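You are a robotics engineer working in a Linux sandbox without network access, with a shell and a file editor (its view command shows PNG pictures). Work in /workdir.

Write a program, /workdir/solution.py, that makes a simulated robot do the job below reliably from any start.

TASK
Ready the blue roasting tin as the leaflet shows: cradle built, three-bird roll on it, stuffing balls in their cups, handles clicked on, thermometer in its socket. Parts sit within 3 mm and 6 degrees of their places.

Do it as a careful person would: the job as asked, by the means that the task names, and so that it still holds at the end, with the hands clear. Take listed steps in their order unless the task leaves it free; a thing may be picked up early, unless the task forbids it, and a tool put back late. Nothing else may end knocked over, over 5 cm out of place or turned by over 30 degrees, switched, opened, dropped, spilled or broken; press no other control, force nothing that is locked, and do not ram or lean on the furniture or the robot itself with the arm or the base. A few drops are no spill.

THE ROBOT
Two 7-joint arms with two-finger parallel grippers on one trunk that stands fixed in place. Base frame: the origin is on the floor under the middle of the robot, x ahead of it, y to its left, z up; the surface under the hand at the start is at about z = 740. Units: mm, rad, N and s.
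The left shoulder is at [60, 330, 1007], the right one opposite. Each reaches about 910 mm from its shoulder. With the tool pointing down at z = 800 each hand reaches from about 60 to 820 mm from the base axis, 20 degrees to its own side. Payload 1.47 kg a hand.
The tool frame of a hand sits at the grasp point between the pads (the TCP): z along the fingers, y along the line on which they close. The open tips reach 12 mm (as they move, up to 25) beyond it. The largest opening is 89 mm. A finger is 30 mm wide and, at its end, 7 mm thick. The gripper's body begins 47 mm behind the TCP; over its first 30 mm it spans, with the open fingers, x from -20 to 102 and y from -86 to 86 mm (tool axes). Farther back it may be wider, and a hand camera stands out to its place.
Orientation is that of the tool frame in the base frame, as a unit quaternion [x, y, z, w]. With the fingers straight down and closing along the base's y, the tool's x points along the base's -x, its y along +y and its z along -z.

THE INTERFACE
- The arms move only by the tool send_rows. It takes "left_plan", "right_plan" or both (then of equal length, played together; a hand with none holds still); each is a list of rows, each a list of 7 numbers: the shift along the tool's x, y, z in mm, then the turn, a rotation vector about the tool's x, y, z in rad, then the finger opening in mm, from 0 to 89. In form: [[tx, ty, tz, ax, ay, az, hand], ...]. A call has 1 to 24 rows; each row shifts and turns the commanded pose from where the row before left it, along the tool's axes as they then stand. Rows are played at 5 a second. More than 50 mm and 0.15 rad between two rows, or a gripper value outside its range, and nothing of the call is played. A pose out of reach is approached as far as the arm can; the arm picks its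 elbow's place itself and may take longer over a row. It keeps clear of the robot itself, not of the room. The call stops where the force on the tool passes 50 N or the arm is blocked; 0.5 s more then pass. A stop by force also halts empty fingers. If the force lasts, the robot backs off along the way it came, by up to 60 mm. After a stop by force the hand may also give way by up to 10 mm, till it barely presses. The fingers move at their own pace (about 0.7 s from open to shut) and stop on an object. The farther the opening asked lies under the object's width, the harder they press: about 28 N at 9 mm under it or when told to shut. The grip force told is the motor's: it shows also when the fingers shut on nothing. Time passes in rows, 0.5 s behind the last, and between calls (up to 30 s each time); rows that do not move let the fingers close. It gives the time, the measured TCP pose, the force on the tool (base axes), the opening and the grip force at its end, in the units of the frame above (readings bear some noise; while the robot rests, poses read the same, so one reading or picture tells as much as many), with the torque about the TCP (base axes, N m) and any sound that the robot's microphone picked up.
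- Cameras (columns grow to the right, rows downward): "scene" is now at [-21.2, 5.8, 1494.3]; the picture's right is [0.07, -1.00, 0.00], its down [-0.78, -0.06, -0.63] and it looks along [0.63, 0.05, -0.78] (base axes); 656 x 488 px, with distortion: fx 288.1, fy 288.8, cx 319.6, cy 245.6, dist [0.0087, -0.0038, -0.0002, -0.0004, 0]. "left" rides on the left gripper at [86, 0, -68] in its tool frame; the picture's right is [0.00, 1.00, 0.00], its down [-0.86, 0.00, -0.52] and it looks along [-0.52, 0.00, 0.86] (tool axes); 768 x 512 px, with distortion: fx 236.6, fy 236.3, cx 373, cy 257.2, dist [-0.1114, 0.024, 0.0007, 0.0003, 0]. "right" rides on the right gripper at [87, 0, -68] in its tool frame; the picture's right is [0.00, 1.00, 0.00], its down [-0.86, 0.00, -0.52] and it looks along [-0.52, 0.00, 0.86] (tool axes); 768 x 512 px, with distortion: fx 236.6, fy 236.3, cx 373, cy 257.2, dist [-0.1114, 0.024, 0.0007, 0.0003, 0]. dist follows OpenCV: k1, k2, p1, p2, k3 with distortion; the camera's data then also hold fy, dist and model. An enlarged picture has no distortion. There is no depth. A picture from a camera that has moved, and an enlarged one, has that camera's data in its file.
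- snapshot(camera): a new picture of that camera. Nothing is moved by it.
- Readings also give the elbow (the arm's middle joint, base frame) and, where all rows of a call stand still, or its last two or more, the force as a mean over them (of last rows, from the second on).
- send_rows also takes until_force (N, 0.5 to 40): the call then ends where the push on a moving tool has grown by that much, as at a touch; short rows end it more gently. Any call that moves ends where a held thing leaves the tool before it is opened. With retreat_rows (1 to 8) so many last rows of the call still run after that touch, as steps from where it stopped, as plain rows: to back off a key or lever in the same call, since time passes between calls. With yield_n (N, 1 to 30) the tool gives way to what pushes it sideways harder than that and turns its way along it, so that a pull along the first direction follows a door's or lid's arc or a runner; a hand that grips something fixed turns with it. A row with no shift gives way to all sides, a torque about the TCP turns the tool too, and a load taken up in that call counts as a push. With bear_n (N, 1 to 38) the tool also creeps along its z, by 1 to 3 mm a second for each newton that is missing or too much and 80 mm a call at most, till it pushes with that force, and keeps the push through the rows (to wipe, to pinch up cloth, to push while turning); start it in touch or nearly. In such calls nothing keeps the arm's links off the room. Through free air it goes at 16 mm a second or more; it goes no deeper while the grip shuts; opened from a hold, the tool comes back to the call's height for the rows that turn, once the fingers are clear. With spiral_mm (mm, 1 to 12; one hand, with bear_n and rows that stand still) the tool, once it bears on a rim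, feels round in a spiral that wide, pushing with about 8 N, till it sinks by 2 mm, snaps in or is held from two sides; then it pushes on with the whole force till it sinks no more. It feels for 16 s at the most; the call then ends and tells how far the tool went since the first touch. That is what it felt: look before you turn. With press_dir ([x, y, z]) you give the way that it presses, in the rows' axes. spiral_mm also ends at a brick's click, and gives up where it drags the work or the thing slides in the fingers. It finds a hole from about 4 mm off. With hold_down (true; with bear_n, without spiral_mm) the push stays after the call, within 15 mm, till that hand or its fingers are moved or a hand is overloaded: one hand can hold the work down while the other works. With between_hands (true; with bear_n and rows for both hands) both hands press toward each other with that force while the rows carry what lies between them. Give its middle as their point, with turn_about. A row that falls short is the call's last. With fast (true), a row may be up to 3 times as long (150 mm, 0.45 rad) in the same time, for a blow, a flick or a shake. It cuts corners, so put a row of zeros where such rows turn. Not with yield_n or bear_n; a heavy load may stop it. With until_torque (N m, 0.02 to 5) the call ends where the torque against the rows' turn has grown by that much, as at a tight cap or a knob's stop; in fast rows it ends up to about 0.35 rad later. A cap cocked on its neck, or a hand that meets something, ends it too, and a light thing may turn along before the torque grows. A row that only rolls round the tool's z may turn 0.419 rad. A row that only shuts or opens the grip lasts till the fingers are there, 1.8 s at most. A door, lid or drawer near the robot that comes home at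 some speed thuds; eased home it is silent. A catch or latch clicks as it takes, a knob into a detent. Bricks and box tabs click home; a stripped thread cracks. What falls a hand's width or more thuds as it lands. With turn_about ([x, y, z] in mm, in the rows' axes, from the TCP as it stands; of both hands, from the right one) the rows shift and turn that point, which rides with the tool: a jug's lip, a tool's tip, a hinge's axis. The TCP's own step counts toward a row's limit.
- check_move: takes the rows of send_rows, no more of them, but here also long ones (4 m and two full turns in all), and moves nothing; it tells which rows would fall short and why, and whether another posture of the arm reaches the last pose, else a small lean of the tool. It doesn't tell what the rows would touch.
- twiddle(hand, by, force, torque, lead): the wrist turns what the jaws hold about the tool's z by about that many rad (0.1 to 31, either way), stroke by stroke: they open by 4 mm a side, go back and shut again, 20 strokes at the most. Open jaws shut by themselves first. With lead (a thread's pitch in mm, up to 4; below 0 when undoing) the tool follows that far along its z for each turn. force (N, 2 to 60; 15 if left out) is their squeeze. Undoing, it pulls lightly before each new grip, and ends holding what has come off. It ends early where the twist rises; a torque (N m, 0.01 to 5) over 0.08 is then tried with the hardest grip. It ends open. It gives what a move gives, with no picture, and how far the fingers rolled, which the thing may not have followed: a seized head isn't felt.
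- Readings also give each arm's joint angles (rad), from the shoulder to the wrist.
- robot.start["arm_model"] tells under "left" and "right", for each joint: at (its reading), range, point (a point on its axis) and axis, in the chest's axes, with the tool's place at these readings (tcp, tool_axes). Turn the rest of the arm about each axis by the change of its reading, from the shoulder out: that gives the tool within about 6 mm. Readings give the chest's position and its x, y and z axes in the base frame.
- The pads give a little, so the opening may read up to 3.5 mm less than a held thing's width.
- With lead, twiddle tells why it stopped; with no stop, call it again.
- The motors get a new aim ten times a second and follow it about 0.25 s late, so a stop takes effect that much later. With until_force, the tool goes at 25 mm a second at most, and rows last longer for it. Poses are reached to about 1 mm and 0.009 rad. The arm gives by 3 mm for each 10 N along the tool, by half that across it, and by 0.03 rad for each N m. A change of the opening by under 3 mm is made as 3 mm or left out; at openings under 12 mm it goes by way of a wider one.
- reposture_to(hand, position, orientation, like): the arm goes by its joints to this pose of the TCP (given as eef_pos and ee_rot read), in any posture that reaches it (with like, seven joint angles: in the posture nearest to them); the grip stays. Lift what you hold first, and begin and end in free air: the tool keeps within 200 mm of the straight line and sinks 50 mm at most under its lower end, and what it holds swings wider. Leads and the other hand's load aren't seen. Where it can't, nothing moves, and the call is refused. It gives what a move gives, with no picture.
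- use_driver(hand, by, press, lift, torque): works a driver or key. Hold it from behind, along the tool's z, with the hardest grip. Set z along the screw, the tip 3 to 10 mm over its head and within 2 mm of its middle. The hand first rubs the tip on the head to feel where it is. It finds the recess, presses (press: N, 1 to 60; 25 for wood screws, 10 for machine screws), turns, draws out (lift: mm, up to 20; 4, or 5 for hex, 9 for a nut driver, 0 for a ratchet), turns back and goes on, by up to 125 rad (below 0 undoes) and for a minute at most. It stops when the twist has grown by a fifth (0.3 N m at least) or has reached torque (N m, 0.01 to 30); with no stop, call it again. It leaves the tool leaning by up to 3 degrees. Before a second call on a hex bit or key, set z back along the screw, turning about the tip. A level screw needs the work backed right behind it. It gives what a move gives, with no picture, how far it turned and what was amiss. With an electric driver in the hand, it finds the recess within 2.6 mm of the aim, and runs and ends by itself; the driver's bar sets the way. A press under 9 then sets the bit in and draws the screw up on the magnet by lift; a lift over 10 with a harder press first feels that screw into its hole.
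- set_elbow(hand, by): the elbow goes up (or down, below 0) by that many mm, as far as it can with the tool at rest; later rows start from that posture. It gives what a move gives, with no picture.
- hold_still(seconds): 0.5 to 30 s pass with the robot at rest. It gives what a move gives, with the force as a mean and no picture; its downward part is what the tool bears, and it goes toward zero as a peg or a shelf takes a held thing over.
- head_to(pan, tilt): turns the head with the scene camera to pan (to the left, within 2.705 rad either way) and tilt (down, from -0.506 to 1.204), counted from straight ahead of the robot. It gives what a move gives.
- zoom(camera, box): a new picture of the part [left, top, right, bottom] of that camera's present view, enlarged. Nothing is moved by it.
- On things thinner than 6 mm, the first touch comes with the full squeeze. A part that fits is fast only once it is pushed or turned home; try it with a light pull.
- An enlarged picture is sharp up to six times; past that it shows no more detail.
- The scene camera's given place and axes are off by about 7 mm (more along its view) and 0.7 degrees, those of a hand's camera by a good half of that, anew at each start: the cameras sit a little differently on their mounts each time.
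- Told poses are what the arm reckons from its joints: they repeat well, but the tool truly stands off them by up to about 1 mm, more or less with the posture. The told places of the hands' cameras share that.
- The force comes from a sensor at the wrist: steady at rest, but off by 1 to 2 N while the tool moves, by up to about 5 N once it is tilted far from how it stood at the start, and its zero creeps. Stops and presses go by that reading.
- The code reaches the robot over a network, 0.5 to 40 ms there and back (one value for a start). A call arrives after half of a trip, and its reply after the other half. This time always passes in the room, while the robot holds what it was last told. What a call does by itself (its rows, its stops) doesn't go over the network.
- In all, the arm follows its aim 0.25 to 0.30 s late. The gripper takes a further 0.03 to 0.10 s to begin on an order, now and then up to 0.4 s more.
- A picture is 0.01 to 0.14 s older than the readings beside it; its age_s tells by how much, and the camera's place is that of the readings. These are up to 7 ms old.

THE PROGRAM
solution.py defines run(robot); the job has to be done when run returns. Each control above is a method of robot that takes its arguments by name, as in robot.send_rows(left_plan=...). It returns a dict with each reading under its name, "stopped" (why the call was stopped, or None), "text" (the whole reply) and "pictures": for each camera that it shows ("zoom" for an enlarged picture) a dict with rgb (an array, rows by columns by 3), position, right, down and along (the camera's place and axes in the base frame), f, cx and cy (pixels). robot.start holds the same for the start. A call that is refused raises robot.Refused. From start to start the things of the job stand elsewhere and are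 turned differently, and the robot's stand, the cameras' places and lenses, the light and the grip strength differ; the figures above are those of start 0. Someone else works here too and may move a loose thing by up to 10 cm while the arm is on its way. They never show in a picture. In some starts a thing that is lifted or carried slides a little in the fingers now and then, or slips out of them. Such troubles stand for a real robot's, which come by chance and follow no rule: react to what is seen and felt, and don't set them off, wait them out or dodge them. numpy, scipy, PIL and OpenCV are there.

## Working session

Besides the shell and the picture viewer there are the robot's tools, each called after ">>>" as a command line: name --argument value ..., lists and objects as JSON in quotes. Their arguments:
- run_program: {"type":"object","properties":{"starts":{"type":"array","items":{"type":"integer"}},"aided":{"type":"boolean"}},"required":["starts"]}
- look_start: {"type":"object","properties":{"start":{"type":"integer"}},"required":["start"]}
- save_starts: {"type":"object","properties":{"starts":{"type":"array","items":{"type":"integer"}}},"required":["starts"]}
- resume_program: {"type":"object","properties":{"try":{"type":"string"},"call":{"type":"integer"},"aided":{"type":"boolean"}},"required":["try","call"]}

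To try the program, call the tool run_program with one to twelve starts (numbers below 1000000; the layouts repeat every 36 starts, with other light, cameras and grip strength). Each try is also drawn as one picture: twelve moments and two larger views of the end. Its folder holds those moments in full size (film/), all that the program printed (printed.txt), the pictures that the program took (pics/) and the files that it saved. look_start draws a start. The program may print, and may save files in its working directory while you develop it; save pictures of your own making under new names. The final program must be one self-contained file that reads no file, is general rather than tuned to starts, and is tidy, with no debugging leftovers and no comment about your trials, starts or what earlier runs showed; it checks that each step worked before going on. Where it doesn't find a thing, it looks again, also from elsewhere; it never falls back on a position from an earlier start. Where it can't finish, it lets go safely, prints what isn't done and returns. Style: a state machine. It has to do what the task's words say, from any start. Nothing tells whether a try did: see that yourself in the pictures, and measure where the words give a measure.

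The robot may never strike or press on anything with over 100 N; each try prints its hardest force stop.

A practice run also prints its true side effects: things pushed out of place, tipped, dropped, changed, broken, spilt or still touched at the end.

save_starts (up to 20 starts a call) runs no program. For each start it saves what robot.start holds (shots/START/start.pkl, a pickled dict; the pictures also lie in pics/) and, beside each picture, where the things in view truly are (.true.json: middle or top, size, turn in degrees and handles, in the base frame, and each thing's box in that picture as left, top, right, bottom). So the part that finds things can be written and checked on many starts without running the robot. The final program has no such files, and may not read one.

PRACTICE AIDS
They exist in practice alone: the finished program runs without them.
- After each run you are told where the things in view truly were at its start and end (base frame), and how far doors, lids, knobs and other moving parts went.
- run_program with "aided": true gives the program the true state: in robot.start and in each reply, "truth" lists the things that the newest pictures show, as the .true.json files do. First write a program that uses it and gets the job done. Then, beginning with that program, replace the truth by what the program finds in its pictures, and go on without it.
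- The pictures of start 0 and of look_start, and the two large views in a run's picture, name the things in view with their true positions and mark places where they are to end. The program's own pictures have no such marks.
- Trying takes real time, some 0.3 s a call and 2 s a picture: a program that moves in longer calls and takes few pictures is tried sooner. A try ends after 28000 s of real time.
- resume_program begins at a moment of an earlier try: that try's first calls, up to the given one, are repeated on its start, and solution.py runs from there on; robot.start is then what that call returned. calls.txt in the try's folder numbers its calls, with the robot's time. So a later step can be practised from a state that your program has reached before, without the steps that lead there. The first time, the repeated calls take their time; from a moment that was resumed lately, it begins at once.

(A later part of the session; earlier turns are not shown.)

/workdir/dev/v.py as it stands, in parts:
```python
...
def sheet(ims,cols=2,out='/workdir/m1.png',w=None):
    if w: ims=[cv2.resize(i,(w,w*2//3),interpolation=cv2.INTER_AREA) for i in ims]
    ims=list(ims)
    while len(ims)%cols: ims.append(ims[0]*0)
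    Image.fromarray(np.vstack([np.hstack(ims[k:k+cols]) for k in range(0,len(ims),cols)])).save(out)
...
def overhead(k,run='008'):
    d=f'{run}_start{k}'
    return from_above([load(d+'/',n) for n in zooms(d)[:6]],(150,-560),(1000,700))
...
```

```bash
cd /workdir && cat src/30_picture.py src/35_find.py
```

```text
# ---------------------------------------------------------------- pictures and model fitting

def camera_pose(data):
    T = shift(*data["position"])
    u, _, v = np.linalg.svd(np.array([data["right"], data["down"], data["along"]]).T)
    T[:3, :3] = u @ v
    return T


class Picture:
    """An enlarged, undistorted picture. screens are solids (base frame) that may stand in the way."""

    def __init__(self, data, mount=np.eye(4)):
        self.rgb = np.ascontiguousarray(data["rgb"])
        self.told = camera_pose(data)
        self.pose = self.told @ mount
        self.f, self.centre = data["f"], np.array([data["cx"], data["cy"]])
        self.screens = []
        self.size = np.array(self.rgb.shape[1::-1])
        self.tone = cv2.GaussianBlur(np.log(self.rgb.astype(np.float32) + 25), (0, 0), 0.9)
        self.fields = {}

    @property
    def eye(self):
        return self.pose[:3, 3]

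    def project(self, points, pose=None):
        local = carry(inverse(self.pose if pose is None else pose), points)
        return self.f * local[..., :2] / np.maximum(local[..., 2:], 1.0) + self.centre

    def rays(self, pixels):
        pixels = (np.asarray(pixels, float) - self.centre) / self.f
        return unit(np.concatenate([pixels, np.ones_like(pixels[..., :1])], -1)) @ self.pose[:3, :3].T

    def at_height(self, pixels, z):
        rays = self.rays(pixels)
        return self.eye + rays * (z - self.eye[2]) / np.minimum(rays[..., 2:], -0.02)

    def scale(self, point):
        """Pixels per mm at a point."""
        return self.f / max((point - self.eye) @ self.pose[:3, 2], 10.0)

    def shows(self, pixels, border=4):
        return ((pixels >= border) & (pixels < self.size - border)).all(-1)

    def field(self, blur):
        """Edge direction as a doubled-angle complex number: 1 long on a clear edge, 0 on a plain surface."""
        blur = round(blur * 2) / 2
        if blur not in self.fields:
            if blur:
                field = cv2.GaussianBlur(self.field(0).view(np.float32).reshape(*self.size[::-1], 2), (0, 0), blur)
            else:
                gx, gy = (cv2.Sobel(self.tone, -1, *d, scale=0.125) for d in ((1, 0), (0, 1)))
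                xx, yy, xy = (cv2.GaussianBlur((a * b).sum(2), (0, 0), 0.7) for a, b in ((gx, gx), (gy, gy), (gx, gy)))
                floor = 8 * np.median((xx + yy)[::4, ::4]) + 2e-4
                field = np.dstack([xx - yy, 2 * xy]) / (xx + yy + floor)[..., None]
            self.fields[blur] = np.ascontiguousarray(field, np.float32).view(np.complex64)[..., 0]
        return self.fields[blur]

    def outline(self, shape, T, most=None, framed=True):
        """The shape's edges that this picture shows: points (shape frame), pixels and normals."""
        eye = carry(inverse(T), self.eye)
        points, tangents = shape.edges(eye)
        pixels = self.project(carry(T, points))
        keep = (self.shows(pixels) | (not framed)) & (np.abs((unit(points - eye) * tangents).sum(1)) < 0.95)
        keep[keep] = ~hidden(points[keep], eye, shape.solids)
        keep[keep] = ~hidden(carry(T, points[keep]), self.eye, self.screens, 1.0)
        index = np.flatnonzero(keep)
        if most and len(index) > most:
            index = index[np.linspace(0, len(index) - 1, most).astype(int)]
        along = unit(self.project(carry(T, points[index] + 0.2 * tangents[index])) - pixels[index])
        return points[index], pixels[index], along[:, ::-1] * [-1, 1]

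    def agreement(self, pixels, normals, blur=0.0):
        """Per edge point: 1 where the picture has an edge in that direction, about 0 elsewhere."""
        u, v = np.moveaxis(np.clip(np.rint(pixels), 0, self.size - 1).astype(np.int32), -1, 0)
        return (self.field(blur)[v, u] * (normals[..., 0] - 1j * normals[..., 1]) ** 2).real * self.shows(pixels, 1)

    def matches(self, shape, T, reach):
        """For each shown edge point, the picture's edge across it, at most reach pixels away."""
        points, pixels, normals = self.outline(shape, T)
        if not len(points):
            return points, pixels, normals, np.zeros(0)
        steps = np.arange(-int(reach) - 3, int(reach) + 3.01, 0.5)
        profile = 0
        for side in (-2, 0, 2):
            grid = ((pixels + side * normals[:, ::-1] * [1, -1])[:, None] + steps[:, None] * normals[:, None])
            profile = profile + cv2.remap(self.tone, grid.astype(np.float32), None, cv2.INTER_LINEAR,
                                          borderMode=cv2.BORDER_REPLICATE) / 3
        slope = np.linalg.norm(profile[:, 4:] - profile[:, :-4], axis=2) / 2
        steps = steps[3:-3]
        left, middle, right = slope[:, :-2], slope[:, 1:-1], slope[:, 2:]
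        merit = np.sqrt(middle) * np.exp(-0.5 * (steps / reach) ** 2) * ((middle >= left) & (middle > right))
        row, best = np.arange(len(points)), merit.argmax(1)
        left, middle, right = left[row, best], middle[row, best], right[row, best]
        offset = steps[best] + 0.25 * (right - left) / np.maximum(2 * middle - left - right, 1e-6)
        found = pixels + offset[:, None] * normals
        weight = self.agreement(found, normals).clip(0) * (merit[row, best] > 0)
        keep = weight > 0.15
        return points[keep], found[keep], normals[keep], weight[keep]


def from_above(pictures, low, high, scale=1.25):
    """Pictures from one place, joined into one that looks straight down on the table between low and high."""
    eye = pictures[0].eye
    data = dict(position=eye, right=-Y, down=-X, along=-Z, f=scale * (eye[2] - TABLE),
                cx=scale * (high[1] - eye[1]), cy=scale * (high[0] - eye[0]))
    size = (int(scale * (high[1] - low[1])), int(scale * (high[0] - low[0])))

    def lens(f, cx, cy):
        return np.array([[f, 0, cx], [0, f, cy], [0, 0, 1.0]])

    rays = camera_pose(data)[:3, :3] @ np.linalg.inv(lens(data["f"], data["cx"], data["cy"]))
    total = np.zeros((*size[::-1], 4), np.float32)
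    for picture in pictures:
        across, down = (np.minimum(np.arange(n), np.arange(n)[::-1]).clip(2, 40) - 2 for n in picture.size)
        weight = (np.outer(down, across)[..., None] ** 2).astype(np.float32)
        layer = cv2.warpPerspective(np.dstack([picture.rgb * weight, weight]),
                                    lens(picture.f, *picture.centre) @ picture.pose[:3, :3].T @ rays, size,
                                    flags=cv2.INTER_LINEAR | cv2.WARP_INVERSE_MAP)
        total += layer
    return Picture(dict(data, rgb=(total[..., :3] / np.maximum(total[..., 3:], 1e-3)).astype(np.uint8)))


def misfit(picture, match, T, camera=None):
    """Robust residuals (pixels) of matched edges for a pose of the shape, and of the camera."""
    points, pixels, normals, weight = match
    error = ((picture.project(carry(T, points), camera) - pixels) * normals).sum(1)
    return np.sign(error) * np.sqrt(weight * np.log1p(error ** 2))


def support(pictures, shape, T):
    """How much of the shape's outline the pictures bear out, from 0 to 1."""
    values = np.concatenate([p.agreement(*p.outline(shape, T)[1:]) for p in pictures])
    return values.sum() / (len(values) + 8)


def search(pictures, shape, T, span, grain=0.7):
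    """The best pose within span (mm and degrees along and about the shape's axes) of T, coarse to fine."""
    span = np.array(span, float)
    random = np.random.default_rng(0)
    size = np.sqrt((shape.edges(carry(inverse(T), pictures[0].eye))[0] ** 2).mean(0))
    lever = np.r_[1, 1, 1, np.radians(np.sqrt((size ** 2).sum() - size ** 2)).clip(0.1)]
    views = [(p, *p.outline(shape, T, 260)) for p in pictures]
    views = [view for view in views if len(view[1])]
    if not views:
        return T
    step = grain
    while np.prod(np.ceil(2 * span * lever / step).clip(1)) > 5000:
        step *= 1.15
    counts = np.ceil(2 * span * lever / step).clip(1).astype(int)
    trials = np.array(list(itertools.product(*[(np.arange(n) + 0.5) / n * 2 - 1 for n in counts]))) * span
    while True:
        turns = Rotation.from_rotvec(trials[:, 3:], degrees=True).as_matrix().astype(np.float32)
        score = 0
        for picture, points, _, normals in views:
            M = (inverse(picture.pose) @ T).astype(np.float32)
            local = points.astype(np.float32) @ (M[:3, :3] @ turns).transpose(0, 2, 1) + carry(M, trials[:, None, :3])
            pixels = picture.f * local[..., :2] / np.maximum(local[..., 2:], 1) + picture.centre
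            blur = min(0.4 * step * picture.scale(T[:3, 3]), 14)
            score = score + picture.agreement(pixels, normals, blur).sum(1)
        best = trials[np.argsort(-score)[:30]]
        if step <= grain:
            return T @ twist(best[0])
        spread = np.minimum(0.8 * step / lever, span)
        trials = np.r_[best, (best[:, None] + random.uniform(-1, 1, (len(best), 40, 6)) * spread).reshape(-1, 6)]
        step *= 0.55


def refine(pictures, shape, T, span, prior=None):
    """T fitted to the edges nearby; it stays near prior, the more so the smaller span is."""
    span = np.array(span, float)
    free = span > 0
    prior = T if prior is None else prior
    v = untwist(inverse(prior) @ T)

    def pose(values):
        v[free] = values
        return prior @ twist(v)

    for reach in (1.2, 0.8, 0.6):
        found = [(p, p.matches(shape, T, max(1.5, reach * p.scale(T[:3, 3])))) for p in pictures]
        result = least_squares(lambda values: np.concatenate(
            [misfit(p, m, pose(values)) for p, m in found] + [4 * values / span[free]]),
            v[free].copy(), method="lm", max_nfev=80, ftol=1e-4)
        T = pose(result.x)
    return T


def locate(pictures, shape, T, span, grain=0.7):
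    """The pose near T that fits the pictures best, and its support."""
    T = refine(pictures, shape, search(pictures, shape, T, span, grain), span, T)
    return T, support(pictures, shape, T)


# ---------------------------------------------------------------- finding things on the table

def morph(mask, operation, size):
    return cv2.morphologyEx(mask.astype(np.uint8), operation, np.ones((size, size), np.uint8)) > 0


class Overview:
    """A picture from above, with colour masks. What has been accounted for is wiped from it."""

    def __init__(self, picture):
        self.picture = picture
        self.free = np.ones(picture.rgb.shape[:2], bool)
        self.wipe(morph(picture.rgb.max(2) == 0, cv2.MORPH_DILATE, 9))
        red, green, blue = np.moveaxis(cv2.GaussianBlur(picture.tone, (0, 0), 1.2), 2, 0)
        tints = np.stack([red - blue, green - (red + blue) / 2, (red + green + blue) / 3])
        plain = self.free & (np.abs(tints[0] - np.median(tints[0][self.free])) < 0.1)
        warm, green, light = tints - np.median(tints[:, plain], axis=1)[:, None, None]
        brown = morph((warm > 0.12) & (green > -0.17) & (green < -0.005) & (light < -0.1), cv2.MORPH_OPEN, 3)
        self.masks = {
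            "blue": morph(morph(warm < -0.25, cv2.MORPH_OPEN, 5), cv2.MORPH_CLOSE, 110),
            "white": morph(light > 0.15, cv2.MORPH_CLOSE, 50),
            "red": morph((green < -0.17) & (warm > 0.35), cv2.MORPH_CLOSE, 9),
            "brown": morph(brown, cv2.MORPH_CLOSE, 9),
            "rack": morph(morph(brown, cv2.MORPH_CLOSE, 35), cv2.MORPH_DILATE, 21),
            "crust": (warm > 0.2) & (green > -0.03) & (green < 0.11) & (light < 0.35),
            "meat": morph((warm > 0.17) & (np.abs(green) < 0.07) & (light > 0.05), cv2.MORPH_CLOSE, 7),
            "tinted": morph((warm > 0.2) | (np.abs(green) > 0.07), cv2.MORPH_OPEN, 5)}

    def wipe(self, mask):
        self.free &= ~mask
        self.picture.fields = {0: self.picture.field(0) * self.free}

    def cover(self, thing):
        mask = np.zeros(self.free.shape, np.uint8)
        cv2.fillConvexPoly(mask, cv2.convexHull(self.picture.project(thing.skin).astype(np.int32)), 1)
        self.wipe(morph(mask, cv2.MORPH_DILATE, 7))

    def sample(self, mask, points):
        pixels = self.picture.project(points)
        u, v = np.moveaxis(np.clip(np.rint(pixels), 0, self.picture.size - 1).astype(np.int32), -1, 0)
        return mask[v, u] & self.picture.shows(pixels, 0)

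    def seeds(self, kind, sign):
        """The pixels on which the origin of such a thing could be."""
        if sign == "lines":
            return np.abs(self.picture.field(7)) > 0.12
        if sign == "corners":
            mixed = cv2.GaussianBlur(np.abs(self.picture.field(1)), (0, 0), 13) - np.abs(self.picture.field(13))
            return mixed > max(0.05, 1.6 * np.median(mixed[self.free]))
        breadth = np.median(np.ptp(kind.shape.skin, axis=0)) if sign == kind.colour else 0
        return morph(self.masks[sign] & self.free, cv2.MORPH_ERODE, int(breadth * 0.4) + 1)

    def leads(self, kind, sign, rests, low, high):
        """Rough poses between low and high at which the picture looks like this kind of thing, the best first."""
        picture, shape, seeds = self.picture, kind.shape, self.seeds(kind, sign)
        middle, size = shape.skin.mean(0), np.ptp(shape.skin, axis=0).max()
        step = max(3.0, size / 55)
        yaws = np.linspace(0, kind.period, int(np.radians(kind.period) * size / 3 / step) + 1, endpoint=False)
        grid = np.stack(np.meshgrid(np.arange(low[0], high[0], step), np.arange(low[1], high[1], step), [TABLE]), -1)
        grid, leads = grid.reshape(-1, 3), []
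        for rest in rests:
            origins = grid[self.sample(seeds, grid + rest[:3, 3])]
            tiles = np.floor((origins[:, :2] - low) / 260) @ [100, 1]
            for tile, yaw in itertools.product(np.unique(tiles), yaws):
                spots = origins[tiles == tile]
                T = flat(*spots.mean(0), yaw) @ rest
                offsets = (spots - spots.mean(0))[:, None]
                points, _, normals = picture.outline(shape, T, 70, framed=False)
                scores = picture.agreement(picture.project(carry(T, points) + offsets), normals,
                                           0.4 * step * picture.scale(spots[0])).sum(1) / max(len(points), 1)
                if kind.colour:
                    inner = carry(T, 0.85 * shape.skin[::len(shape.skin) // 30] + 0.15 * middle)
                    scores *= self.sample(self.masks[kind.colour], inner + offsets).mean(1)
                for _ in range(kind.count + 1):
                    k = scores.argmax()
                    leads.append((scores[k], shift(*offsets[k, 0]) @ T))
                    scores[np.linalg.norm(offsets[:, 0] - offsets[k, 0], axis=1) < 14] = -1
        return [T for score, T in sorted(leads, key=lambda lead: -lead[0]) if score > 0.25 * kind.proof]

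    def hunt(self, kind, low, high, count=1, others=(), wipe=True):
        """Up to count things of a kind, clear of each other and of the others. The usual ways to lie come first."""
        things = []
        for sign, rests in kind.rests.items():
            tried, wanted = {}, count - len(things)
            for T in self.leads(kind, sign, rests, np.array(low), np.array(high)) if wanted else ():
                if len(tried) < 2 * wanted + 3 and not any(overlap(Thing(kind, T), other)
                                                           for other in (*tried, *things, *others)):
                    T, proof = locate([self.picture], kind.shape, T, level_span(T, 5, 5 * bool(kind.period)), 1.0)
                    tried[Thing(kind, T)] = proof
            log(kind.name, sign, [round(float(v), 2) for v in tried.values()])  #dev
            for thing in sorted(tried, key=tried.get, reverse=True):
                if len(things) < count and tried[thing] > kind.proof and not any(overlap(thing, t) for t in things):
                    things.append(thing)
            for thing in things if wipe else ():
                self.cover(thing)
        return things

    def lumps(self):
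        """Points on whatever coloured things are left: the flat brown racks, and the rest as tall as it may be."""
        picture = self.picture
        pixels = np.stack(np.meshgrid(*(np.arange(2, n, 5) for n in picture.size)), -1).reshape(-1, 2)
        racks = morph(self.masks["brown"] & self.free, cv2.MORPH_CLOSE, 35)
        spots = picture.at_height(pixels, TABLE + 7)
        points = [spots[self.sample(racks, spots)]]
        other = morph(morph(self.masks["tinted"] & self.free & ~self.masks["rack"], cv2.MORPH_OPEN, 9),
                      cv2.MORPH_CLOSE, 15)
        spots = picture.at_height(pixels, TABLE)
        for _ in range(12):
            spots = spots[self.sample(other, spots)] + [0, 0, 6]
            points.append(spots)
        return np.concatenate(points)


def level_span(T, slide, spin, rise=0.0, tilt=0.0):
    """A span for locate: slide and spin on the floor, rise and tilt off it."""
    span = np.repeat([slide, tilt], 3).astype(float)
    upward = np.abs(T[2, :3]).argmax()
    span[upward], span[3 + upward] = rise, spin
    return span


def overlap(a, b):
    """Whether two things would take up the same room."""
    if np.linalg.norm(a.pose[:3, 3] - b.pose[:3, 3]) > 300:
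        return False
    return (cKDTree(b.skin).query(a.skin[::3], distance_upper_bound=6)[0] < 6).mean() > 0.08


def ball_in(picture, centre):
    """The ray to the middle of the ball near centre, its outline (mm, about the middle) and how sure that is."""
    warmth = cv2.GaussianBlur(picture.tone[..., 0] - picture.tone[..., 2], (0, 0), 0.35 * picture.scale(centre))
    angles = np.radians(np.arange(0, 360, 6))
    spokes, distance = np.c_[np.cos(angles), np.sin(angles)], np.linalg.norm(centre - picture.eye)
    for reach in (12, 6, 3, 3):
        disc = axes_pose(centre, picture.pose[:3, 0], centre - picture.eye)
        radii = np.arange(15.6 - reach - 1, 15.6 + reach + 1, 0.1)
        points = centre + (spokes @ disc[:3, :2].T)[:, None] * radii[:, None]
        pixels = picture.project(points)
        profile = cv2.remap(warmth, pixels.astype(np.float32), None, cv2.INTER_LINEAR, borderMode=cv2.BORDER_REPLICATE)
        drop = profile[:, :-20] - profile[:, 20:]
        rows, best = np.arange(len(angles)), drop.argmax(1)
        shown = picture.shows(pixels[rows, best + 20]) & ~hidden(points[:, len(radii) // 2], picture.eye,
                                                                 picture.screens, 1.0)
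        good = shown & (drop[rows, best] > 0.08)
        if good.sum() < 15:
            return disc[:3, 2], spokes * 15.6, 0.0
        rim = spokes[good] * radii[best[good] + 10, None]
        fit = least_squares(lambda v: np.r_[np.linalg.norm(rim - v[:2], axis=1) - v[2], (v[2] - 15.6) * (reach > 3) * 9],
                            [0, 0, 15.6], loss="cauchy", f_scale=1.5)
        centre = picture.eye + distance * unit(carry(disc, (*fit.x[:2], 0)) - picture.eye)
    close = np.abs(fit.fun[:-1]) < 2.2
    return unit(centre - picture.eye), (rim - fit.x[:2])[close], close.sum() / shown.sum() * (abs(fit.x[2] - 15.6) < 2)


def locate_ball(pictures, T, span):
    """Like locate, for the lumpy balls: where the rays to their middles meet."""
    weights, sums, proofs = np.diag((0.4 / np.maximum(span[:3], 0.05)) ** 2), np.zeros(3), []
    for picture in pictures:
        ray, _, proof = ball_in(picture, T[:3, 3])
        across = (np.eye(3) - np.outer(ray, ray)) * (proof > BALL.proof)
        weights, sums = weights + across, sums + across @ (picture.eye - T[:3, 3])
        proofs.append(proof)
    return shift(*np.linalg.solve(weights, sums)) @ T, max(proofs)


def calibrate(pictures, poses, prior, slack):
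    """The mount of the camera that took these pictures of the tin, and the tin's pose.

    poses are the tin's poses as each picture has it; slack (mm, degrees) is how far the tin may be from prior."""
    v, slack = np.zeros(12), np.r_[5, 5, 5, 0.5, 0.5, 0.5, slack]
    for reach in (1.2, 1.0, 0.7, 0.6):
        found = [(p, p.matches(TIN.shape, T, max(1.5, reach * p.scale(T[:3, 3])))) for p, T in zip(pictures, poses)]
        v = least_squares(lambda v: np.concatenate(
            [misfit(p, m, prior @ twist(v[6:] * slack[6:]), p.told @ twist(v[:6] * slack[:6])) for p, m in found]
            + [2 * v]), v, method="lm", max_nfev=900, ftol=1e-5).x
        mount, tin = twist(v[:6] * slack[:6]), prior @ twist(v[6:] * slack[6:])
        poses = [tin] * len(pictures)
        for picture in pictures:
            picture.pose = picture.told @ mount
    return mount, tin
```

```bash
cd /workdir && cat src/40_arm.py src/50_hand.py src/60_world.py src/70_plan.py
```

```text
# ---------------------------------------------------------------- what an arm can reach, and the room it needs

def shoulder(side):
    return np.array([60.0, 330.0 * side, 1007.0])


def dot(a, b):
    return (a * b).sum(-1)


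def posture(side, T):
    """Joint angles with the elbow up, and the places of elbow and wrist, for tool poses T (any leading axes)."""
    upper, fore, upper_bend, fore_bend = 297.7, 351.2, 0.177, 0.223
    x, z = T[..., :3, 0], T[..., :3, 2]
    flange = T[..., :3, 3] - 247 * z - shoulder(side)
    forearm = unit(flange * [1, 1, 0])
    for _ in range(6):
        offset = unit(forearm - z * dot(forearm, z)[..., None])
        wrist = flange - 76 * offset
        span, outward = np.linalg.norm(wrist, axis=-1), unit(wrist * [1, 1, 0])
        rise = np.arcsin(wrist[..., 2] / span)
        at_shoulder = np.arccos(((upper ** 2 + span ** 2 - fore ** 2) / (2 * upper * span)).clip(-1, 1))
        at_wrist = np.arccos(((fore ** 2 + span ** 2 - upper ** 2) / (2 * fore * span)).clip(-1, 1))
        pitch = (rise - at_wrist - fore_bend)[..., None]
        forearm = outward * np.cos(pitch) + Z * np.sin(pitch)

    def angle(a, b, axis):
        return np.arctan2(dot(np.cross(a, b), axis), dot(a, b))

    joints = np.stack([-side * angle(X, outward, Z), np.pi / 2 - rise - at_shoulder - upper_bend, 0 * span,
                       upper_bend + fore_bend + at_shoulder + at_wrist,
                       -side * angle(np.cross(Z, outward), np.cross(forearm, z), forearm),
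                       np.arccos(dot(forearm, z).clip(-1, 1)), -side * angle(offset, x, z)], -1)
    lift = (rise + at_shoulder)[..., None]
    return joints, shoulder(side) + upper * (outward * np.cos(lift) + Z * np.sin(lift)), shoulder(side) + wrist


def strain(side, T, slack=0.0):
    """How awkward tool poses are for the arm; infinite where it can't take them. slack eases the limits."""
    q = np.moveaxis(np.abs(posture(side, T)[0]), -1, 0)
    able = ((q[3] > 0.66 - slack) & (q[3] < 2.9) & (q[4] < 1.9 + slack) & (q[5] > 0.3 - slack) & (q[5] < 2.6)
            & (q[6] < 2.75 + slack))
    cost = 6 * (0.95 - q[3]).clip(0) + 3 * (0.6 - q[5]).clip(0) + 0.3 * q[4] + 0.1 * q[6] + 2 * (q[6] - 1.9).clip(0)
    return np.where(able, cost, np.inf)


def finger_boxes(gap):
    """Boxes (low and high corner, tool frame) round the finger on the +y side: pad, backing and links."""
    y, tip = gap / 2, fingertips(gap)
    return np.array([[(-15, y, tip - 45), (15, y + 7, tip)],
                     [(-9, y, tip - 45), (9, y + 13, tip - 9)],
                     [(-15, max(y - 20, 0), -47), (15, y + 18, tip - 41)],
                     [(-9, y, -80), (9, y + 34, tip - 51)],
                     [(-9, y, -85), (9, min(y + 52, 86), tip - 60)]])


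BODY_BOXES = np.array([[(-21, 0, -85), (25, 52, -47)], [(-38, 0, -170), (38, 52, -85)],
                       [(-56, 0, -126), (0, 20, -83)], [(68, 0, -105), (106, 20, -58)],
                       [(25, 0, -135), (90, 12, -88)]], float)


def box_distance(points, boxes):
    outside = np.maximum(boxes[:, None, 0] - points, points - boxes[:, None, 1])
    return np.sqrt((outside.clip(0) ** 2).sum(-1)) + outside.max(-1).clip(None, 0)


def link_distance(points, a, b):
    along = ((points - a) @ (b - a) / ((b - a) @ (b - a))).clip(0, 1)
    return np.linalg.norm(points - a - along[:, None] * (b - a), axis=1)


class Clutter:
    """Points on everything that hand and arm have to keep clear of."""

    FAR = 30.0

    def __init__(self, points):
        points = points[np.unique(np.rint(points / 1.5), axis=0, return_index=True)[1]]
        self.points = points[points[:, 2] > TABLE + 2]
        self.tall = self.points[self.points[:, 2] > TABLE + 60]
        self.tree = cKDTree(self.points)

    def gap_to(self, points):
        return min(self.tree.query(points, distance_upper_bound=self.FAR)[0].min(), self.FAR)

    def round_hand(self, T, gap):
        """Free space round the gripper at pose T, FAR at the most."""
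        boxes = np.r_[finger_boxes(gap), BODY_BOXES]
        slope = T[2, :3]
        lowest = (T[2, 3] + boxes[:, :, 0] * slope[0]).min(1) + (boxes[:, :, 2] * slope[2]).min(1) \
            - boxes[:, 1, 1] * abs(slope[1])
        local = carry(inverse(T), self.points[self.tree.query_ball_point(carry(T, (20, 0, -65)), 160)])
        local[:, 1] = np.abs(local[:, 1])
        local = local[box_distance(local, np.array([[(-56, 0, -170), (106, 86, 25)]]))[0] < self.FAR]
        return min(box_distance(local, boxes).min(initial=self.FAR), 2 * (lowest.min() - TABLE))

    def round_arm(self, side, T):
        """Free space round the wrist and the forearm."""
        _, elbow, wrist = posture(side, T)
        neck, flange = carry(T, [(0, 0, -185), (0, 0, -255)])
        links = (neck, flange, 50), (flange, wrist, 62), (wrist, elbow, 70)
        return min(min(link_distance(self.tall, a, b).min(initial=1e3), min(a[2], b[2]) - TABLE) - radius
                   for a, b, radius in links)

    def round(self, side, T, gap):
        return min(self.round_hand(T, gap), self.round_arm(side, T) / 2)


def tool_pose(place, yaw, lean=(0.0, 0.0)):
    """Fingers down, the camera's side toward yaw; lean (degrees along x and y) swings the fingertips that way."""
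    return twist([*place, lean[1], -lean[0], 0]) @ turn(Z, yaw) @ turn(X, 180)


def tool_angles(T):
    """The yaw and lean of tool_pose."""
    lean = unit(T[:2, 2]) * np.degrees(np.arccos(np.clip(-T[2, 2], -1, 1)))
    return yaw_of(inverse(tool_pose((0, 0, 0), 0, lean) @ turn(X, 180)) @ T), lean


def raised(T, by):
    return shift(0, 0, by) @ T


def sweep(side, A, B, extra_turn=0.0):
    """Poses in a straight line from A to B, with the wrist turning the way that keeps it off its stop."""
    ends = []
    for T, extra in ((A, 0.0), (B, extra_turn)):
        yaw, lean = tool_angles(T)
        x, y = T[:2, 3] - shoulder(side)[:2]
        bearing = np.degrees(np.arctan2(y, x))
        ends.append(np.r_[T[:3, 3], bearing + wrap(yaw - bearing) + extra, lean])
    change = ends[1] - ends[0]
    count = int(max(np.linalg.norm(change[:3]) / 20, np.linalg.norm(change[3:]) / 6)) + 2
    return np.array([tool_pose(v[:3], v[3], v[4:]) for v in np.linspace(*ends, count)])


# ---------------------------------------------------------------- cameras and hands

class Camera:
    """Takes enlarged pictures; mount corrects the camera's told pose."""

    def __init__(self, robot, name):
        self.robot, self.name = robot, name
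        self.lens = robot.start["pictures"][name]
        self.mount = np.eye(4)

    def picture(self, pose, points):
        """A picture that holds the points, with the camera at pose."""
        size = np.array(self.lens["rgb"].shape[1::-1])
        local = carry(inverse(pose @ self.mount), points)
        plane = (local[:, :2] / np.maximum(local[:, 2:], 10)).clip(-1.6, 1.6)
        square = (plane ** 2).sum(1, keepdims=True).clip(0, 2.5)
        k1, k2 = self.lens.get("dist", (0, 0))[:2]
        pixels = self.lens["f"] * plane * (1 + k1 * square + k2 * square ** 2) + [self.lens["cx"], self.lens["cy"]]
        low, high = pixels.min(0).clip(0, size), pixels.max(0).clip(0, size)
        half = size * np.clip(((high - low) / size).max(), 1 / 6, 0.98) / 2
        middle = ((low + high) / 2).clip(half, size - half)
        box = [int(v) for v in np.r_[middle - half, middle + half]]
        picture = Picture(self.robot.zoom(camera=self.name, box=box)["pictures"]["zoom"], self.mount)
        _CALLS[1] += 1; picture.number = _CALLS[1] - 1; _CALLS[0] += 1; log("    zoom", picture.number, box)  #dev
        return picture


class Hand:
    """One arm with its gripper and camera. aim is the commanded pose, pose the measured one."""

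    def __init__(self, robot, name):
        self.robot, self.name = robot, name
        self.side = 1 if name == "left" else -1
        self.camera = Camera(robot, name)
        self.note(robot.start)
        self.aim, self.opening = self.pose, min(self.gap, 89.0)
        self.camera_on_tool = inverse(self.pose) @ camera_pose(self.camera.lens)
        self.rest = tool_pose((260, 330 if self.side > 0 else -450, 1170), 0)

    def note(self, reply):
        def read(key):
            return np.array(reply[f"{self.name}_{key}"], float)

        self.pose = shift(*read("eef_pos"))
        self.pose[:3, :3] = Rotation.from_quat(read("ee_rot")).as_matrix()
        self.force, self.torque, self.joints = read("ft_force"), read("wrist_torque"), read("joint angles")
        self.gap, self.squeeze = float(read("finger_gap")), float(read("gripper_force"))
        self.stopped, self.text = reply["stopped"], reply["text"]
        log_reply(self, reply)  #dev

    def play(self, poses, **options):
        """Passes through the poses, one a row. False if the move was cut short."""
        for first in range(0, len(poses), 24):
            rows = []
            for T in poses[first:first + 24]:
                step = untwist(inverse(self.aim) @ T)
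                rows.append([*step[:3].tolist(), *np.radians(step[3:]).tolist(), float(self.opening)])
                self.aim = T
            log("play", len(rows), options)  #dev
            self.note(self.robot.send_rows(**{self.name + "_plan": rows}, **options))
            if self.stopped or "bear_n" in options:
                self.aim = self.pose
            if self.stopped:
                return False
        return True

    def follow(self, path, speed=200.0, **options):
        """Moves along the path at up to speed (mm/s), easing in and out of fast moves."""
        path = [self.aim, *path]
        steps = np.array([untwist(inverse(A) @ B) for A, B in zip(path, path[1:])])
        lengths = np.maximum(np.linalg.norm(steps[:, :3], axis=1), 5.5 * np.linalg.norm(steps[:, 3:], axis=1)) + 1e-6
        marks = np.r_[0, np.cumsum(lengths)]
        pace = np.ones(int(np.ceil(marks[-1] * 5 / speed)))
        if speed > 60:
            pace = np.r_[0.25, 0.6, pace[1:], 0.6, 0.25]
        poses = []
        for mark in np.cumsum(pace) / pace.sum() * marks[-1]:
            k = min(np.searchsorted(marks, mark), len(steps)) - 1
            poses.append(path[k] @ twist(steps[k] * (mark - marks[k]) / lengths[k]))
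        return self.play(poses, **options)

    def go(self, T, speed=120.0, **options):
        return self.follow([T], speed, **options)

    def wait(self, seconds=0.5):
        self.note(self.robot.hold_still(seconds=seconds))

    def open_to(self, opening):
        self.opening = float(np.clip(opening, 0, 89))
        self.play([self.aim])

    def swing_to(self, T):
        """Goes to T by the joints, into the elbow-up posture."""
        try:
            self.note(self.robot.reposture_to(hand=self.name, position=T[:3, 3].tolist(),
                                              orientation=Rotation.from_matrix(T[:3, :3]).as_quat().tolist(),
                                              like=posture(self.side, T)[0].tolist()))
        except self.robot.Refused as refusal:
            log("REFUSED", refusal)  #dev
            return False
        self.aim = self.pose
        return not self.stopped

    def picture(self, points):
        """A picture of the points. It also tells where the tool stood, and the fingers as solids."""
        picture = self.camera.picture(self.pose @ self.camera_on_tool, points)
        picture.tool = picture.told @ inverse(self.camera_on_tool)
        fingers = Shape(mesh=100.0)
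        for (low, high), k in itertools.product(finger_boxes(self.gap), (1, -1)):
            fingers.box(low * [1, k, 1], high * [1, k, 1])
        picture.screens = picture.fingers = list(fingers.solids_at(picture.tool))
        return picture


# ---------------------------------------------------------------- what is known about the table

class Setback(Exception):
    """A step didn't work out."""


class World:
    def __init__(self):
        self.steps = leaflet_steps()
        self.room = self.leaflet = self.tin = self.tray = self.stand = None
        self.loose, self.mistakes = [], []
        self.lumps = np.zeros((0, 3))

    @property
    def places(self):
        return [place for step in self.steps for place in step]

    @property
    def placed(self):
        return [place.part for place in self.places if place.part]

    def due(self):
        """The empty places of the first step that isn't finished."""
        return next(filter(None, ([place for place in step if not place.part] for step in self.steps)), [])

    def missing(self, kind):
        return kind.count - sum(thing.kind is kind for thing in self.placed + self.loose)

    def things(self, without=None):
        things = self.room, self.leaflet, self.tin, self.tray, self.stand, *self.placed, *self.loose
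        return [thing for thing in things if thing and thing is not without]

    def clutter(self, without=None):
        return Clutter(np.concatenate([self.lumps] + [thing.skin for thing in self.things(without)]))

    def bounds(self):
        """The corners of the part of the table on which the kit may lie."""
        return self.room.pose[:2, 3] + [10, -980], self.room.pose[:2, 3] + [770, -10]

    def floor(self, point):
        for thing, half, height in ((self.tin, (148, 108), TIN_FLOOR), (self.tray, (116, 116), 4.0)):
            if thing and (np.abs(carry(inverse(thing.pose), point)[:2]) < half).all():
                return TABLE + height
        return TABLE

    def move_tin(self, T):
        change = T @ inverse(self.tin.pose)
        for thing in (self.tin, *self.placed):
            thing.pose = change @ thing.pose

    def shade(self, pictures, thing, held=None):
        """Tells the pictures what may stand between them and the thing."""
        near = [other for other in self.things(thing) if np.linalg.norm(other.pose[:3, 3] - thing.pose[:3, 3]) < 290]
        for picture in pictures:
            picture.screens = [*picture.fingers, *(solid for other in near for solid in other.solids)]
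            if held:
                picture.screens += list(held.kind.shape.solids_at(picture.tool @ held.pose))

    def fit(self, pictures, thing, span, held=None):
        """The thing's pose by close pictures, or None if they don't bear it out."""
        span = np.array(span, float)
        self.shade(pictures, thing, held)
        if thing.kind.spin_axis is not None:
            span[3 + thing.kind.spin_axis] = 0
        if thing.kind is BALL:
            T, proof = locate_ball(pictures, thing.pose, span)
        else:
            T, proof = locate(pictures, thing.kind.shape, thing.pose, span)
        log("  fit", thing.kind.name, pv(T), "moved", untwist(inverse(thing.pose) @ T), "proof", proof)  #dev
        _FITS.append((thing.kind.name, [p.number for p in pictures], [p.pose for p in pictures], T, proof))  #dev
        return T if proof > thing.kind.proof else None

    def find_room(self, view):
        T, proof = locate([view.picture], ROOM.shape, flat(230, 570, TABLE, 0), [150, 170, 0, 0, 0, 0], 1.5)
        board, board_proof = locate([view.picture], LEAFLET.shape, T @ shift(608, -430), [100, 100, 0, 0, 0, 3], 1.5)
        log("room", pv(T), proof, "leaflet", pv(board), board_proof)  #dev
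        if proof < 0.2 or board_proof < 0.4:
            raise Setback("the table's edges or the leaflet are not in sight")
        self.room, self.leaflet = Thing(ROOM, T), Thing(LEAFLET, board)

    def find_tin(self, view):
        found = view.hunt(TIN, *self.bounds(), wipe=False)
        if not found:
            raise Setback("the tin is not in sight")
        ends = [found[0].pose @ flip for flip in HALF_TURNS]
        if self.placed:
            self.move_tin(min(ends, key=lambda T: apart(T, self.tin.pose)[1]))
        else:
            self.tin = Thing(TIN, max(ends, key=lambda T: support([view.picture], TIN.shape, T)))
        log("tin", pv(self.tin.pose))  #dev

    def find_parts(self, view):
        """Adds the loose parts that the view shows to those that are known."""
        def hunt(kind, count=1):
            things = view.hunt(kind, *self.bounds(), count, self.loose + self.mistakes) if count > 0 else []
            for thing in things:
                drop = self.floor(thing.pose[:3, 3]) - TABLE if kind is not TRAY else 0
                thing.pose[:3, 3] = view.picture.at_height(view.picture.project(thing.pose[:3, 3]),
                                                           thing.pose[2, 3] + drop)
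                log("  found", kind.name, pv(thing.pose))  #dev
            return things

        for thing in (self.leaflet, self.tin, *self.placed, *self.loose):
            view.cover(thing)
        self.tray = next(iter(view.hunt(TRAY, *self.bounds(), wipe=False)), self.tray)
        self.stand = next(iter(hunt(STAND)), self.stand)
        for kind in (ROLL, BALL, HANDLE):
            self.loose += hunt(kind, self.missing(kind))
        for pair in hunt(FRAME_PAIR, self.missing(FRAME) // 2):
            self.loose += [Thing(FRAME, pair.pose @ shift(x)) for x in (24, -24)]
        for kind in (FRAME, ROD):
            self.loose += hunt(kind, self.missing(kind))
        if self.tray:
            view.cover(self.tray)
        lumps = view.lumps()
        view.wipe(morph(view.masks["tinted"] | view.masks["brown"], cv2.MORPH_DILATE, 9))
        self.loose += hunt(THERMOMETER, self.missing(THERMOMETER))
        return lumps


# ---------------------------------------------------------------- choosing grips and paths

HOVER = 70.0


@dataclass(eq=False)
class Move:
    """One hand takes a thing with the tool at pick, and lets go of it with the tool at put."""

    hand: Hand
    thing: Thing
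    pick: np.ndarray
    goal: object
    put: np.ndarray


def backed(T, by=HOVER):
    return T @ shift(0, 0, -by)


class Options:
    """Tool poses for one end of a move, by grip; the room round each is checked only once it is a favourite."""

    def __init__(self, hand, poses, clutters, gaps, costs=0.0):
        self.side, self.poses, self.clutters, self.gaps = hand.side, poses, clutters, gaps
        lean = np.degrees(np.arccos(np.clip(-poses[..., 2, 2], -1, 1)))
        self.costs = costs + 0.03 * lean + np.max([strain(hand.side, T) for T in (poses, backed(poses), raised(poses, 50))], 0)
        self.checked = np.zeros(self.costs.shape, bool)

    def best(self):
        return self.costs.reshape(len(self.costs), -1).min(1)

    def favourite(self, grip):
        return (grip, *np.unravel_index(self.costs[grip].argmin(), self.costs.shape[1:]))

    def settled(self, grip):
        """Whether the favourite with this grip has been checked before; checks it otherwise."""
        index = self.favourite(grip)
        if self.checked[index]:
            return True
        T, clutter, room = self.poses[index], self.clutters[index[1]], Clutter.FAR
        for pose, gap in [(T, self.gaps[1]), (T, self.gaps[0]), (backed(T, 20), self.gaps[1]),
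                          (backed(T), self.gaps[1]), (raised(T, 20), self.gaps[0]), (raised(T, 50), self.gaps[0])]:
            if room > 1:
                room = min(room, clutter.round(self.side, pose, gap))
        self.costs[index] += 4 / room if room > 1 else np.inf
        self.checked[index] = True
        return False


def plan_move(world, hands, things, goals, rough=False):
    """The easiest way to take one of the things to one of the goals (name: poses), or None. The first hand is preferred."""
    kind = things[0].kind
    holds = np.array([*kind.grips, *(kind.rough_grips if rough else ())])
    hold_costs = 0.03 * np.abs(dot(holds[:, :3, 3], holds[:, :3, 0]))[:, None, None]
    starts = np.array([thing.pose for thing in things])[:, None] @ np.array(kind.twins)
    ends = np.array(list(goals.values()))
    clutters = [world.clutter(thing) for thing in things] if things[0] in world.loose else [world.clutter()] * len(things)
    at_goal = [clutters[0] if len(things) == 1 else world.clutter()] * len(ends)
    choices = [(hand, Options(hand, starts @ holds[:, None, None], clutters, (kind.width, kind.opening),
                              hold_costs + 0.7 * rank),
                Options(hand, ends @ holds[:, None, None], at_goal, (kind.width, release_opening(kind))))
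               for rank, hand in enumerate(hands)]
    while True:
        totals = np.array([picks.best() + puts.best() for _, picks, puts in choices])
        choice, grip = np.unravel_index(totals.argmin(), totals.shape)
        if np.isinf(totals[choice, grip]):
            return None
        hand, picks, puts = choices[choice]
        if puts.settled(grip) and picks.settled(grip):
            pick, put = picks.favourite(grip), puts.favourite(grip)
            return Move(hand, things[pick[1]], picks.poses[pick], list(goals)[put[1]], puts.poses[put])


def release_opening(kind):
    return {HANDLE: 19.5, ROLL: 65.0, BALL: 38.0, THERMOMETER: 44.0}.get(kind, kind.opening)


def seats(world, places):
    """For each place, all the poses in which a part would sit there."""
    twins = places[0].kind.twins
    if places[0].kind is BALL:
        twins = spins(Z, (90, 82, 98), HALF_TURNS)
    if places[0].kind is THERMOMETER:
        twins = [shift(0, 0, 18) @ T for T in twins]
    return {place: world.tin.pose @ place.pose @ np.array(twins) for place in places}


def rest_spots(world, thing, count=14):
    """Poses in which the thing could be laid down on the free table in front of the robot, the handiest first."""
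    kind, (low, high) = thing.kind, world.bounds()
    taken = cKDTree(world.clutter(thing).points[:, :2])
    spots = np.stack(np.meshgrid(np.arange(max(low[0] + 60, 300), 640, 20), np.arange(-300, 400, 20)), -1).reshape(-1, 2)
    spots = spots[(taken.query(spots)[0] > 45) & [world.floor((x, y, 0)) == TABLE for x, y in spots]]
    spots = spots[np.argsort(np.linalg.norm((spots - [400, 0]) * [1, 1.3], axis=1))]
    rest, chosen, poses = list(kind.rests.values())[-1][-1], [], []
    for spot in spots:
        if len(chosen) < count and all(np.linalg.norm(spot - other) > 50 for other in chosen):
            turned = [flat(*spot, TABLE, yaw) @ rest for yaw in np.arange(0, kind.period or 1, 30)]
            turned = [T for T in turned if taken.query(carry(T, kind.shape.skin[::5])[:, :2])[0].min() > 25
                      and carry(T, kind.shape.skin)[:, 0].min() > low[0] + 25]
            chosen, poses = chosen + [spot] * bool(turned), poses + turned
    return poses


def plan_step(world, hands, things, places):
    """A move straight to one of the places, or else to a spot from which a second move gets there."""
    goals = seats(world, places)
    move = plan_move(world, hands, things, goals)
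    stops = [] if move else [Thing(things[0].kind, T) for T in rest_spots(world, things[0])]
    for _ in range(12):
        onward = plan_move(world, hands, stops, goals) if stops and not move else None
        if onward:
            stops.remove(onward.thing)
            move = plan_move(world, hands, things, {None: onward.thing.pose @ np.array(things[0].kind.twins)}, True)
    return move


def within_reach(side, T):
    """T, drawn in toward the shoulder as far as the arm needs."""
    inward = unit((shoulder(side) - T[:3, 3]) * [1, 1, 0])
    poses = np.array([shift(*(inward * by)) @ T for by in range(0, 200, 10)])
    return poses[(posture(side, poses)[0][:, 3] > 0.66).argmax()]


def plan_path(hand, goal, clutter, load=None):
    """Straight legs from the hand's pose to goal, as low as is safe, or None. load: points on what the hand holds."""
    def room(T):
        space = clutter.round(hand.side, T, max(hand.opening, hand.gap))
        if load is not None:
            points = carry(T, load)
            space = min(space, clutter.gap_to(points), points[:, 2].min() - TABLE)
        return space

    def passable(path):
        joints = posture(hand.side, path)[0]
        if np.isinf(strain(hand.side, path[2:], 0.15)).any() or np.abs(np.diff(joints, axis=0)).max() > 0.6:
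            return False
        needs = np.min([space - 2 + 0.15 * np.linalg.norm(path[:, :3, 3] - T[:3, 3], axis=1) for T, space in ends], 0)
        return all(room(path[k]) >= min(needs[k], 14) for k in np.random.default_rng(0).permutation(len(path)))

    ends = [(T, room(T)) for T in (hand.aim, goal)]
    for detour, height in itertools.product((False, True), (0, 850, 875, 900, 930, 970, 1020, 1100)):
        stops = [hand.aim] + [within_reach(hand.side, raised(T, height - T[2, 3])) if height > T[2, 3] else T
                              for T, _ in ends] + [goal]
        if detour:
            stops.insert(2, tool_pose((380, 230 * hand.side, max(height, 950)), 0))
        for extra_turn in (0, 360, -360):
            legs = [sweep(hand.side, A, B, extra_turn * (B is stops[-2])) for A, B in zip(stops, stops[1:]) if A is not B]
            if passable(np.concatenate(legs)):
                return legs
    return None


def viewpoint(hand, clutter, point, distance, twist_by=0.0, lean=0.0):
    """A pose from which the hand's camera sees the point, the camera's side turned by twist_by from outward."""
    outward = unit((point - shoulder(hand.side))[:2])
    yaw = np.degrees(np.arctan2(outward[1], outward[0])) + twist_by
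    for farther, more_lean, slant in itertools.product((0, 40, 90), (0, 15, 30), (31, 15, 0)):
        T = tool_pose((0, 0, 0), yaw, outward * min(lean + more_lean, 40))
        ray = carry(T @ turn(Y, -slant), Z)
        T = shift(*(point - (distance + farther) * ray - carry(T, hand.camera_on_tool[:3, 3]))) @ T
        if strain(hand.side, T) < 3 and clutter.round(hand.side, T, hand.opening) > 18:
            return T
    return None
```

```bash
cd /workdir && cat dev/v.py dev/u.py dev/x_survey.py; ls runs; ls start0/pics shots/0 shots/0/pics
```

```text
import sys,glob,json,pickle,time
OFFLINE=1
sys.path.insert(0,'/workdir/dev')
for _f in sorted(glob.glob('/workdir/src/[0-8]*.py')): exec(compile(open(_f).read(),_f,'exec'))
from PIL import Image
np.set_printoptions(precision=2,suppress=True,linewidth=170)
def load(run,n,mount=np.eye(4)):
    f=glob.glob(f'/workdir/runs/{run}'+('' if run.endswith('/') else '*')+f'/pics/{n:03d}_*.png')[0]
    c=json.load(open(f[:-4]+'.json')); c['rgb']=np.array(Image.open(f).convert('RGB')); return Picture(c,mount)
def draw(p,items,s=1,gamma=1.0):
    im=cv2.resize(p.rgb,None,fx=s,fy=s,interpolation=cv2.INTER_CUBIC)
    if gamma!=1: im=(255*(im/255.)**gamma).astype(np.uint8)
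    cols=[(255,255,0),(0,255,0),(255,0,255),(0,255,255)]
    for k,(sh,T) in enumerate(items):
        _,px,n=p.outline(sh,T)
        for (u,v),(a,b) in zip((px+0.5)*s-0.5,n):
            cv2.line(im,(int((u-1.2*b)*16),int((v+1.2*a)*16)),(int((u+1.2*b)*16),int((v-1.2*a)*16)),cols[k%4],1,cv2.LINE_AA,4)
    return im
def sheet(ims,cols=2,out='/workdir/m1.png',w=None):
    if w: ims=[cv2.resize(i,(w,w*2//3),interpolation=cv2.INTER_AREA) for i in ims]
    ims=list(ims)
    while len(ims)%cols: ims.append(ims[0]*0)
    Image.fromarray(np.vstack([np.hstack(ims[k:k+cols]) for k in range(0,len(ims),cols)])).save(out)
def tri(obs):
    A=np.zeros((3,3));b=np.zeros(3); L=[(p.eye,p.rays(uv)) for p,uv in obs]
    for o,d in L:
        M=np.eye(3)-np.outer(d,d);A+=M;b+=M@o
    p=np.linalg.solve(A,b)
    return p,np.array([np.linalg.norm(np.cross(p-o,d)) for o,d in L])
def top(p,c,half,z,s=3):
    xs=np.arange(-half[0],half[0],1/s); ys=np.arange(half[1],-half[1],-1/s)
    G=np.stack([*np.meshgrid(xs,ys),np.full((len(ys),len(xs)),z)],-1)
    im=cv2.remap(p.rgb,p.project(carry(c,G)).astype(np.float32),None,cv2.INTER_CUBIC)
    for x in range(-int(half[0]//10)*10,int(half[0]),10):
        for y in range(-int(half[1]//10)*10,int(half[1]),10):
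            cv2.circle(im,(int(round((x+half[0])*s)),int(round((half[1]-y)*s))),1 if (x%50 or y%50) else 3,(255,255,0),-1)
    return im
def zooms(d): return sorted(int(f.split('/')[-1][:3]) for f in glob.glob(f'/workdir/runs/{d}/pics/*_zoom.png'))
def overhead(k,run='008'):
    d=f'{run}_start{k}'
    return from_above([load(d+'/',n) for n in zooms(d)[:6]],(150,-560),(1000,700))
S8=[0,1,3,4,5,6,7,8,9,10]
import pickle,json,numpy as np,cv2
from PIL import Image
from scipy.spatial.transform import Rotation as Rot
np.set_printoptions(precision=2,suppress=True,linewidth=170)
def start(i): return pickle.load(open(f'/workdir/shots/{i}/start.pkl','rb'))
def truth(i): return json.load(open(f'/workdir/shots/{i}/pics/000_scene.true.json'))['things']
def axes(c): return np.array([c['right'],c['down'],c['along']]).T
def K(c): return np.array([[c['f'],0,c['cx']],[0,c.get('fy',c['f']),c['cy']],[0,0,1.]])
def ray(c,uv):
    p=cv2.undistortPoints(np.array(uv,float).reshape(-1,1,2),K(c),np.array(c.get('dist',[0]*5),float)).reshape(-1,2)
    d=np.c_[p,np.ones(len(p))]@axes(c).T
    return d/np.linalg.norm(d,axis=1,keepdims=True)
def onz(c,uv,z):
    d=ray(c,uv); o=np.array(c['position']); return o+d*((z-o[2])/d[:,2])[:,None]
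def proj(c,P):
    q=(np.array(P,float).reshape(-1,3)-c['position'])@axes(c)
    x,y=q[:,0]/q[:,2],q[:,1]/q[:,2]
    k=c.get('dist',[0]*5); r2=x*x+y*y; s=1+k[0]*r2+k[1]*r2*r2
    xd=x*s+2*k[2]*x*y+k[3]*(r2+2*x*x); yd=y*s+k[2]*(r2+2*y*y)+2*k[3]*x*y
    return np.c_[c['f']*xd+c['cx'],c.get('fy',c['f'])*yd+c['cy']]
def tri(obs):
    A=np.zeros((3,3));b=np.zeros(3)
    for o,d in obs:
        M=np.eye(3)-np.outer(d,d);A+=M;b+=M@o
    p=np.linalg.solve(A,b)
    return p,[np.linalg.norm(np.cross(p-o,d)) for o,d in obs]
def pic(run,n):
    import glob
    f=glob.glob(f'/workdir/runs/{run}*/pics/{n:03d}_*.png')[0]
    c=json.load(open(f[:-4]+'.json')); c['rgb']=np.array(Image.open(f).convert('RGB')); return c
def fk(m,q):
    R=np.eye(3);t=np.zeros(3);pts=[]
    for i in range(7):
        p=np.array(m['point'][i]); pts.append(R@p+t)
        Ri=Rot.from_rotvec(np.array(m['axis'][i])*(q[i]-m['at'][i])).as_matrix()
        t=R@(p-Ri@p)+t; R=R@Ri
    return R@np.array(m['tcp'])+t,R@np.array(m['tool_axes']).T,np.array(pts)
def run(robot):
    hands=[Hand(robot,n) for n in ("left","right")]
    for h in hands: print(h.swing_to(h.rest),end=' ')
    cam=Camera(robot,"scene"); pose=camera_pose(cam.lens)
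    for (x0,x1) in ((190,540),(540,930)):
        for (y0,y1) in ((-520,-140),(-140,240),(240,640)):
            cam.picture(pose,np.array([(x,y,z) for x in (x0,x1) for y in (y0,y1) for z in (740,780)]))
002_start0
003_start2
004_start2
005_start2
006_start2
007_start13
008_start0
008_start1
008_start10
008_start3
008_start4
008_start5
008_start6
008_start7
008_start8
008_start9
shots/0:
pics
start.pkl

shots/0/pics:
000_left.json
000_left.png
000_left.true.json
000_right.json
000_right.png
000_right.true.json
000_scene.json
000_scene.png
000_scene.true.json

start0/pics:
000_left.json
000_left.png
000_right.json
000_right.png
000_scene.json
000_scene.png
```

View /workdir/start0/pics/000_scene.png

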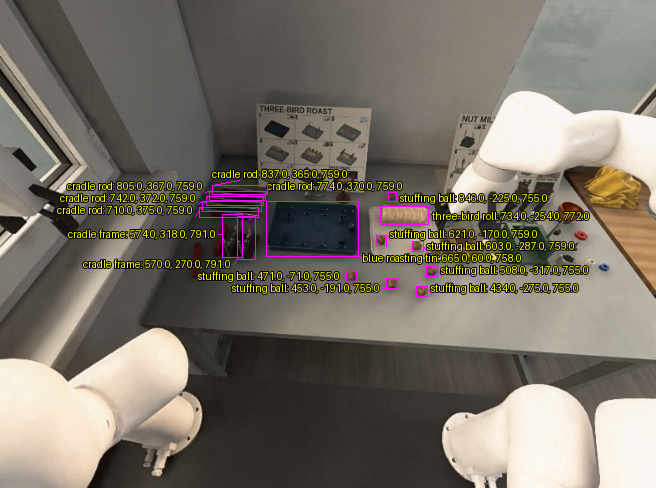

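```bash
cd /workdir && rm -f m1.png && cat > /tmp/t1.py <<'EOF'
import sys; sys.path.insert(0,'/workdir/dev')
import v; v.log=lambda *a:None
from v import *
ims=[overhead(k).rgb for k in (0,8,9,5)]
sheet(ims,2,w=900)
EOF
python3 /tmp/t1.py
```

```text
(no output)
```

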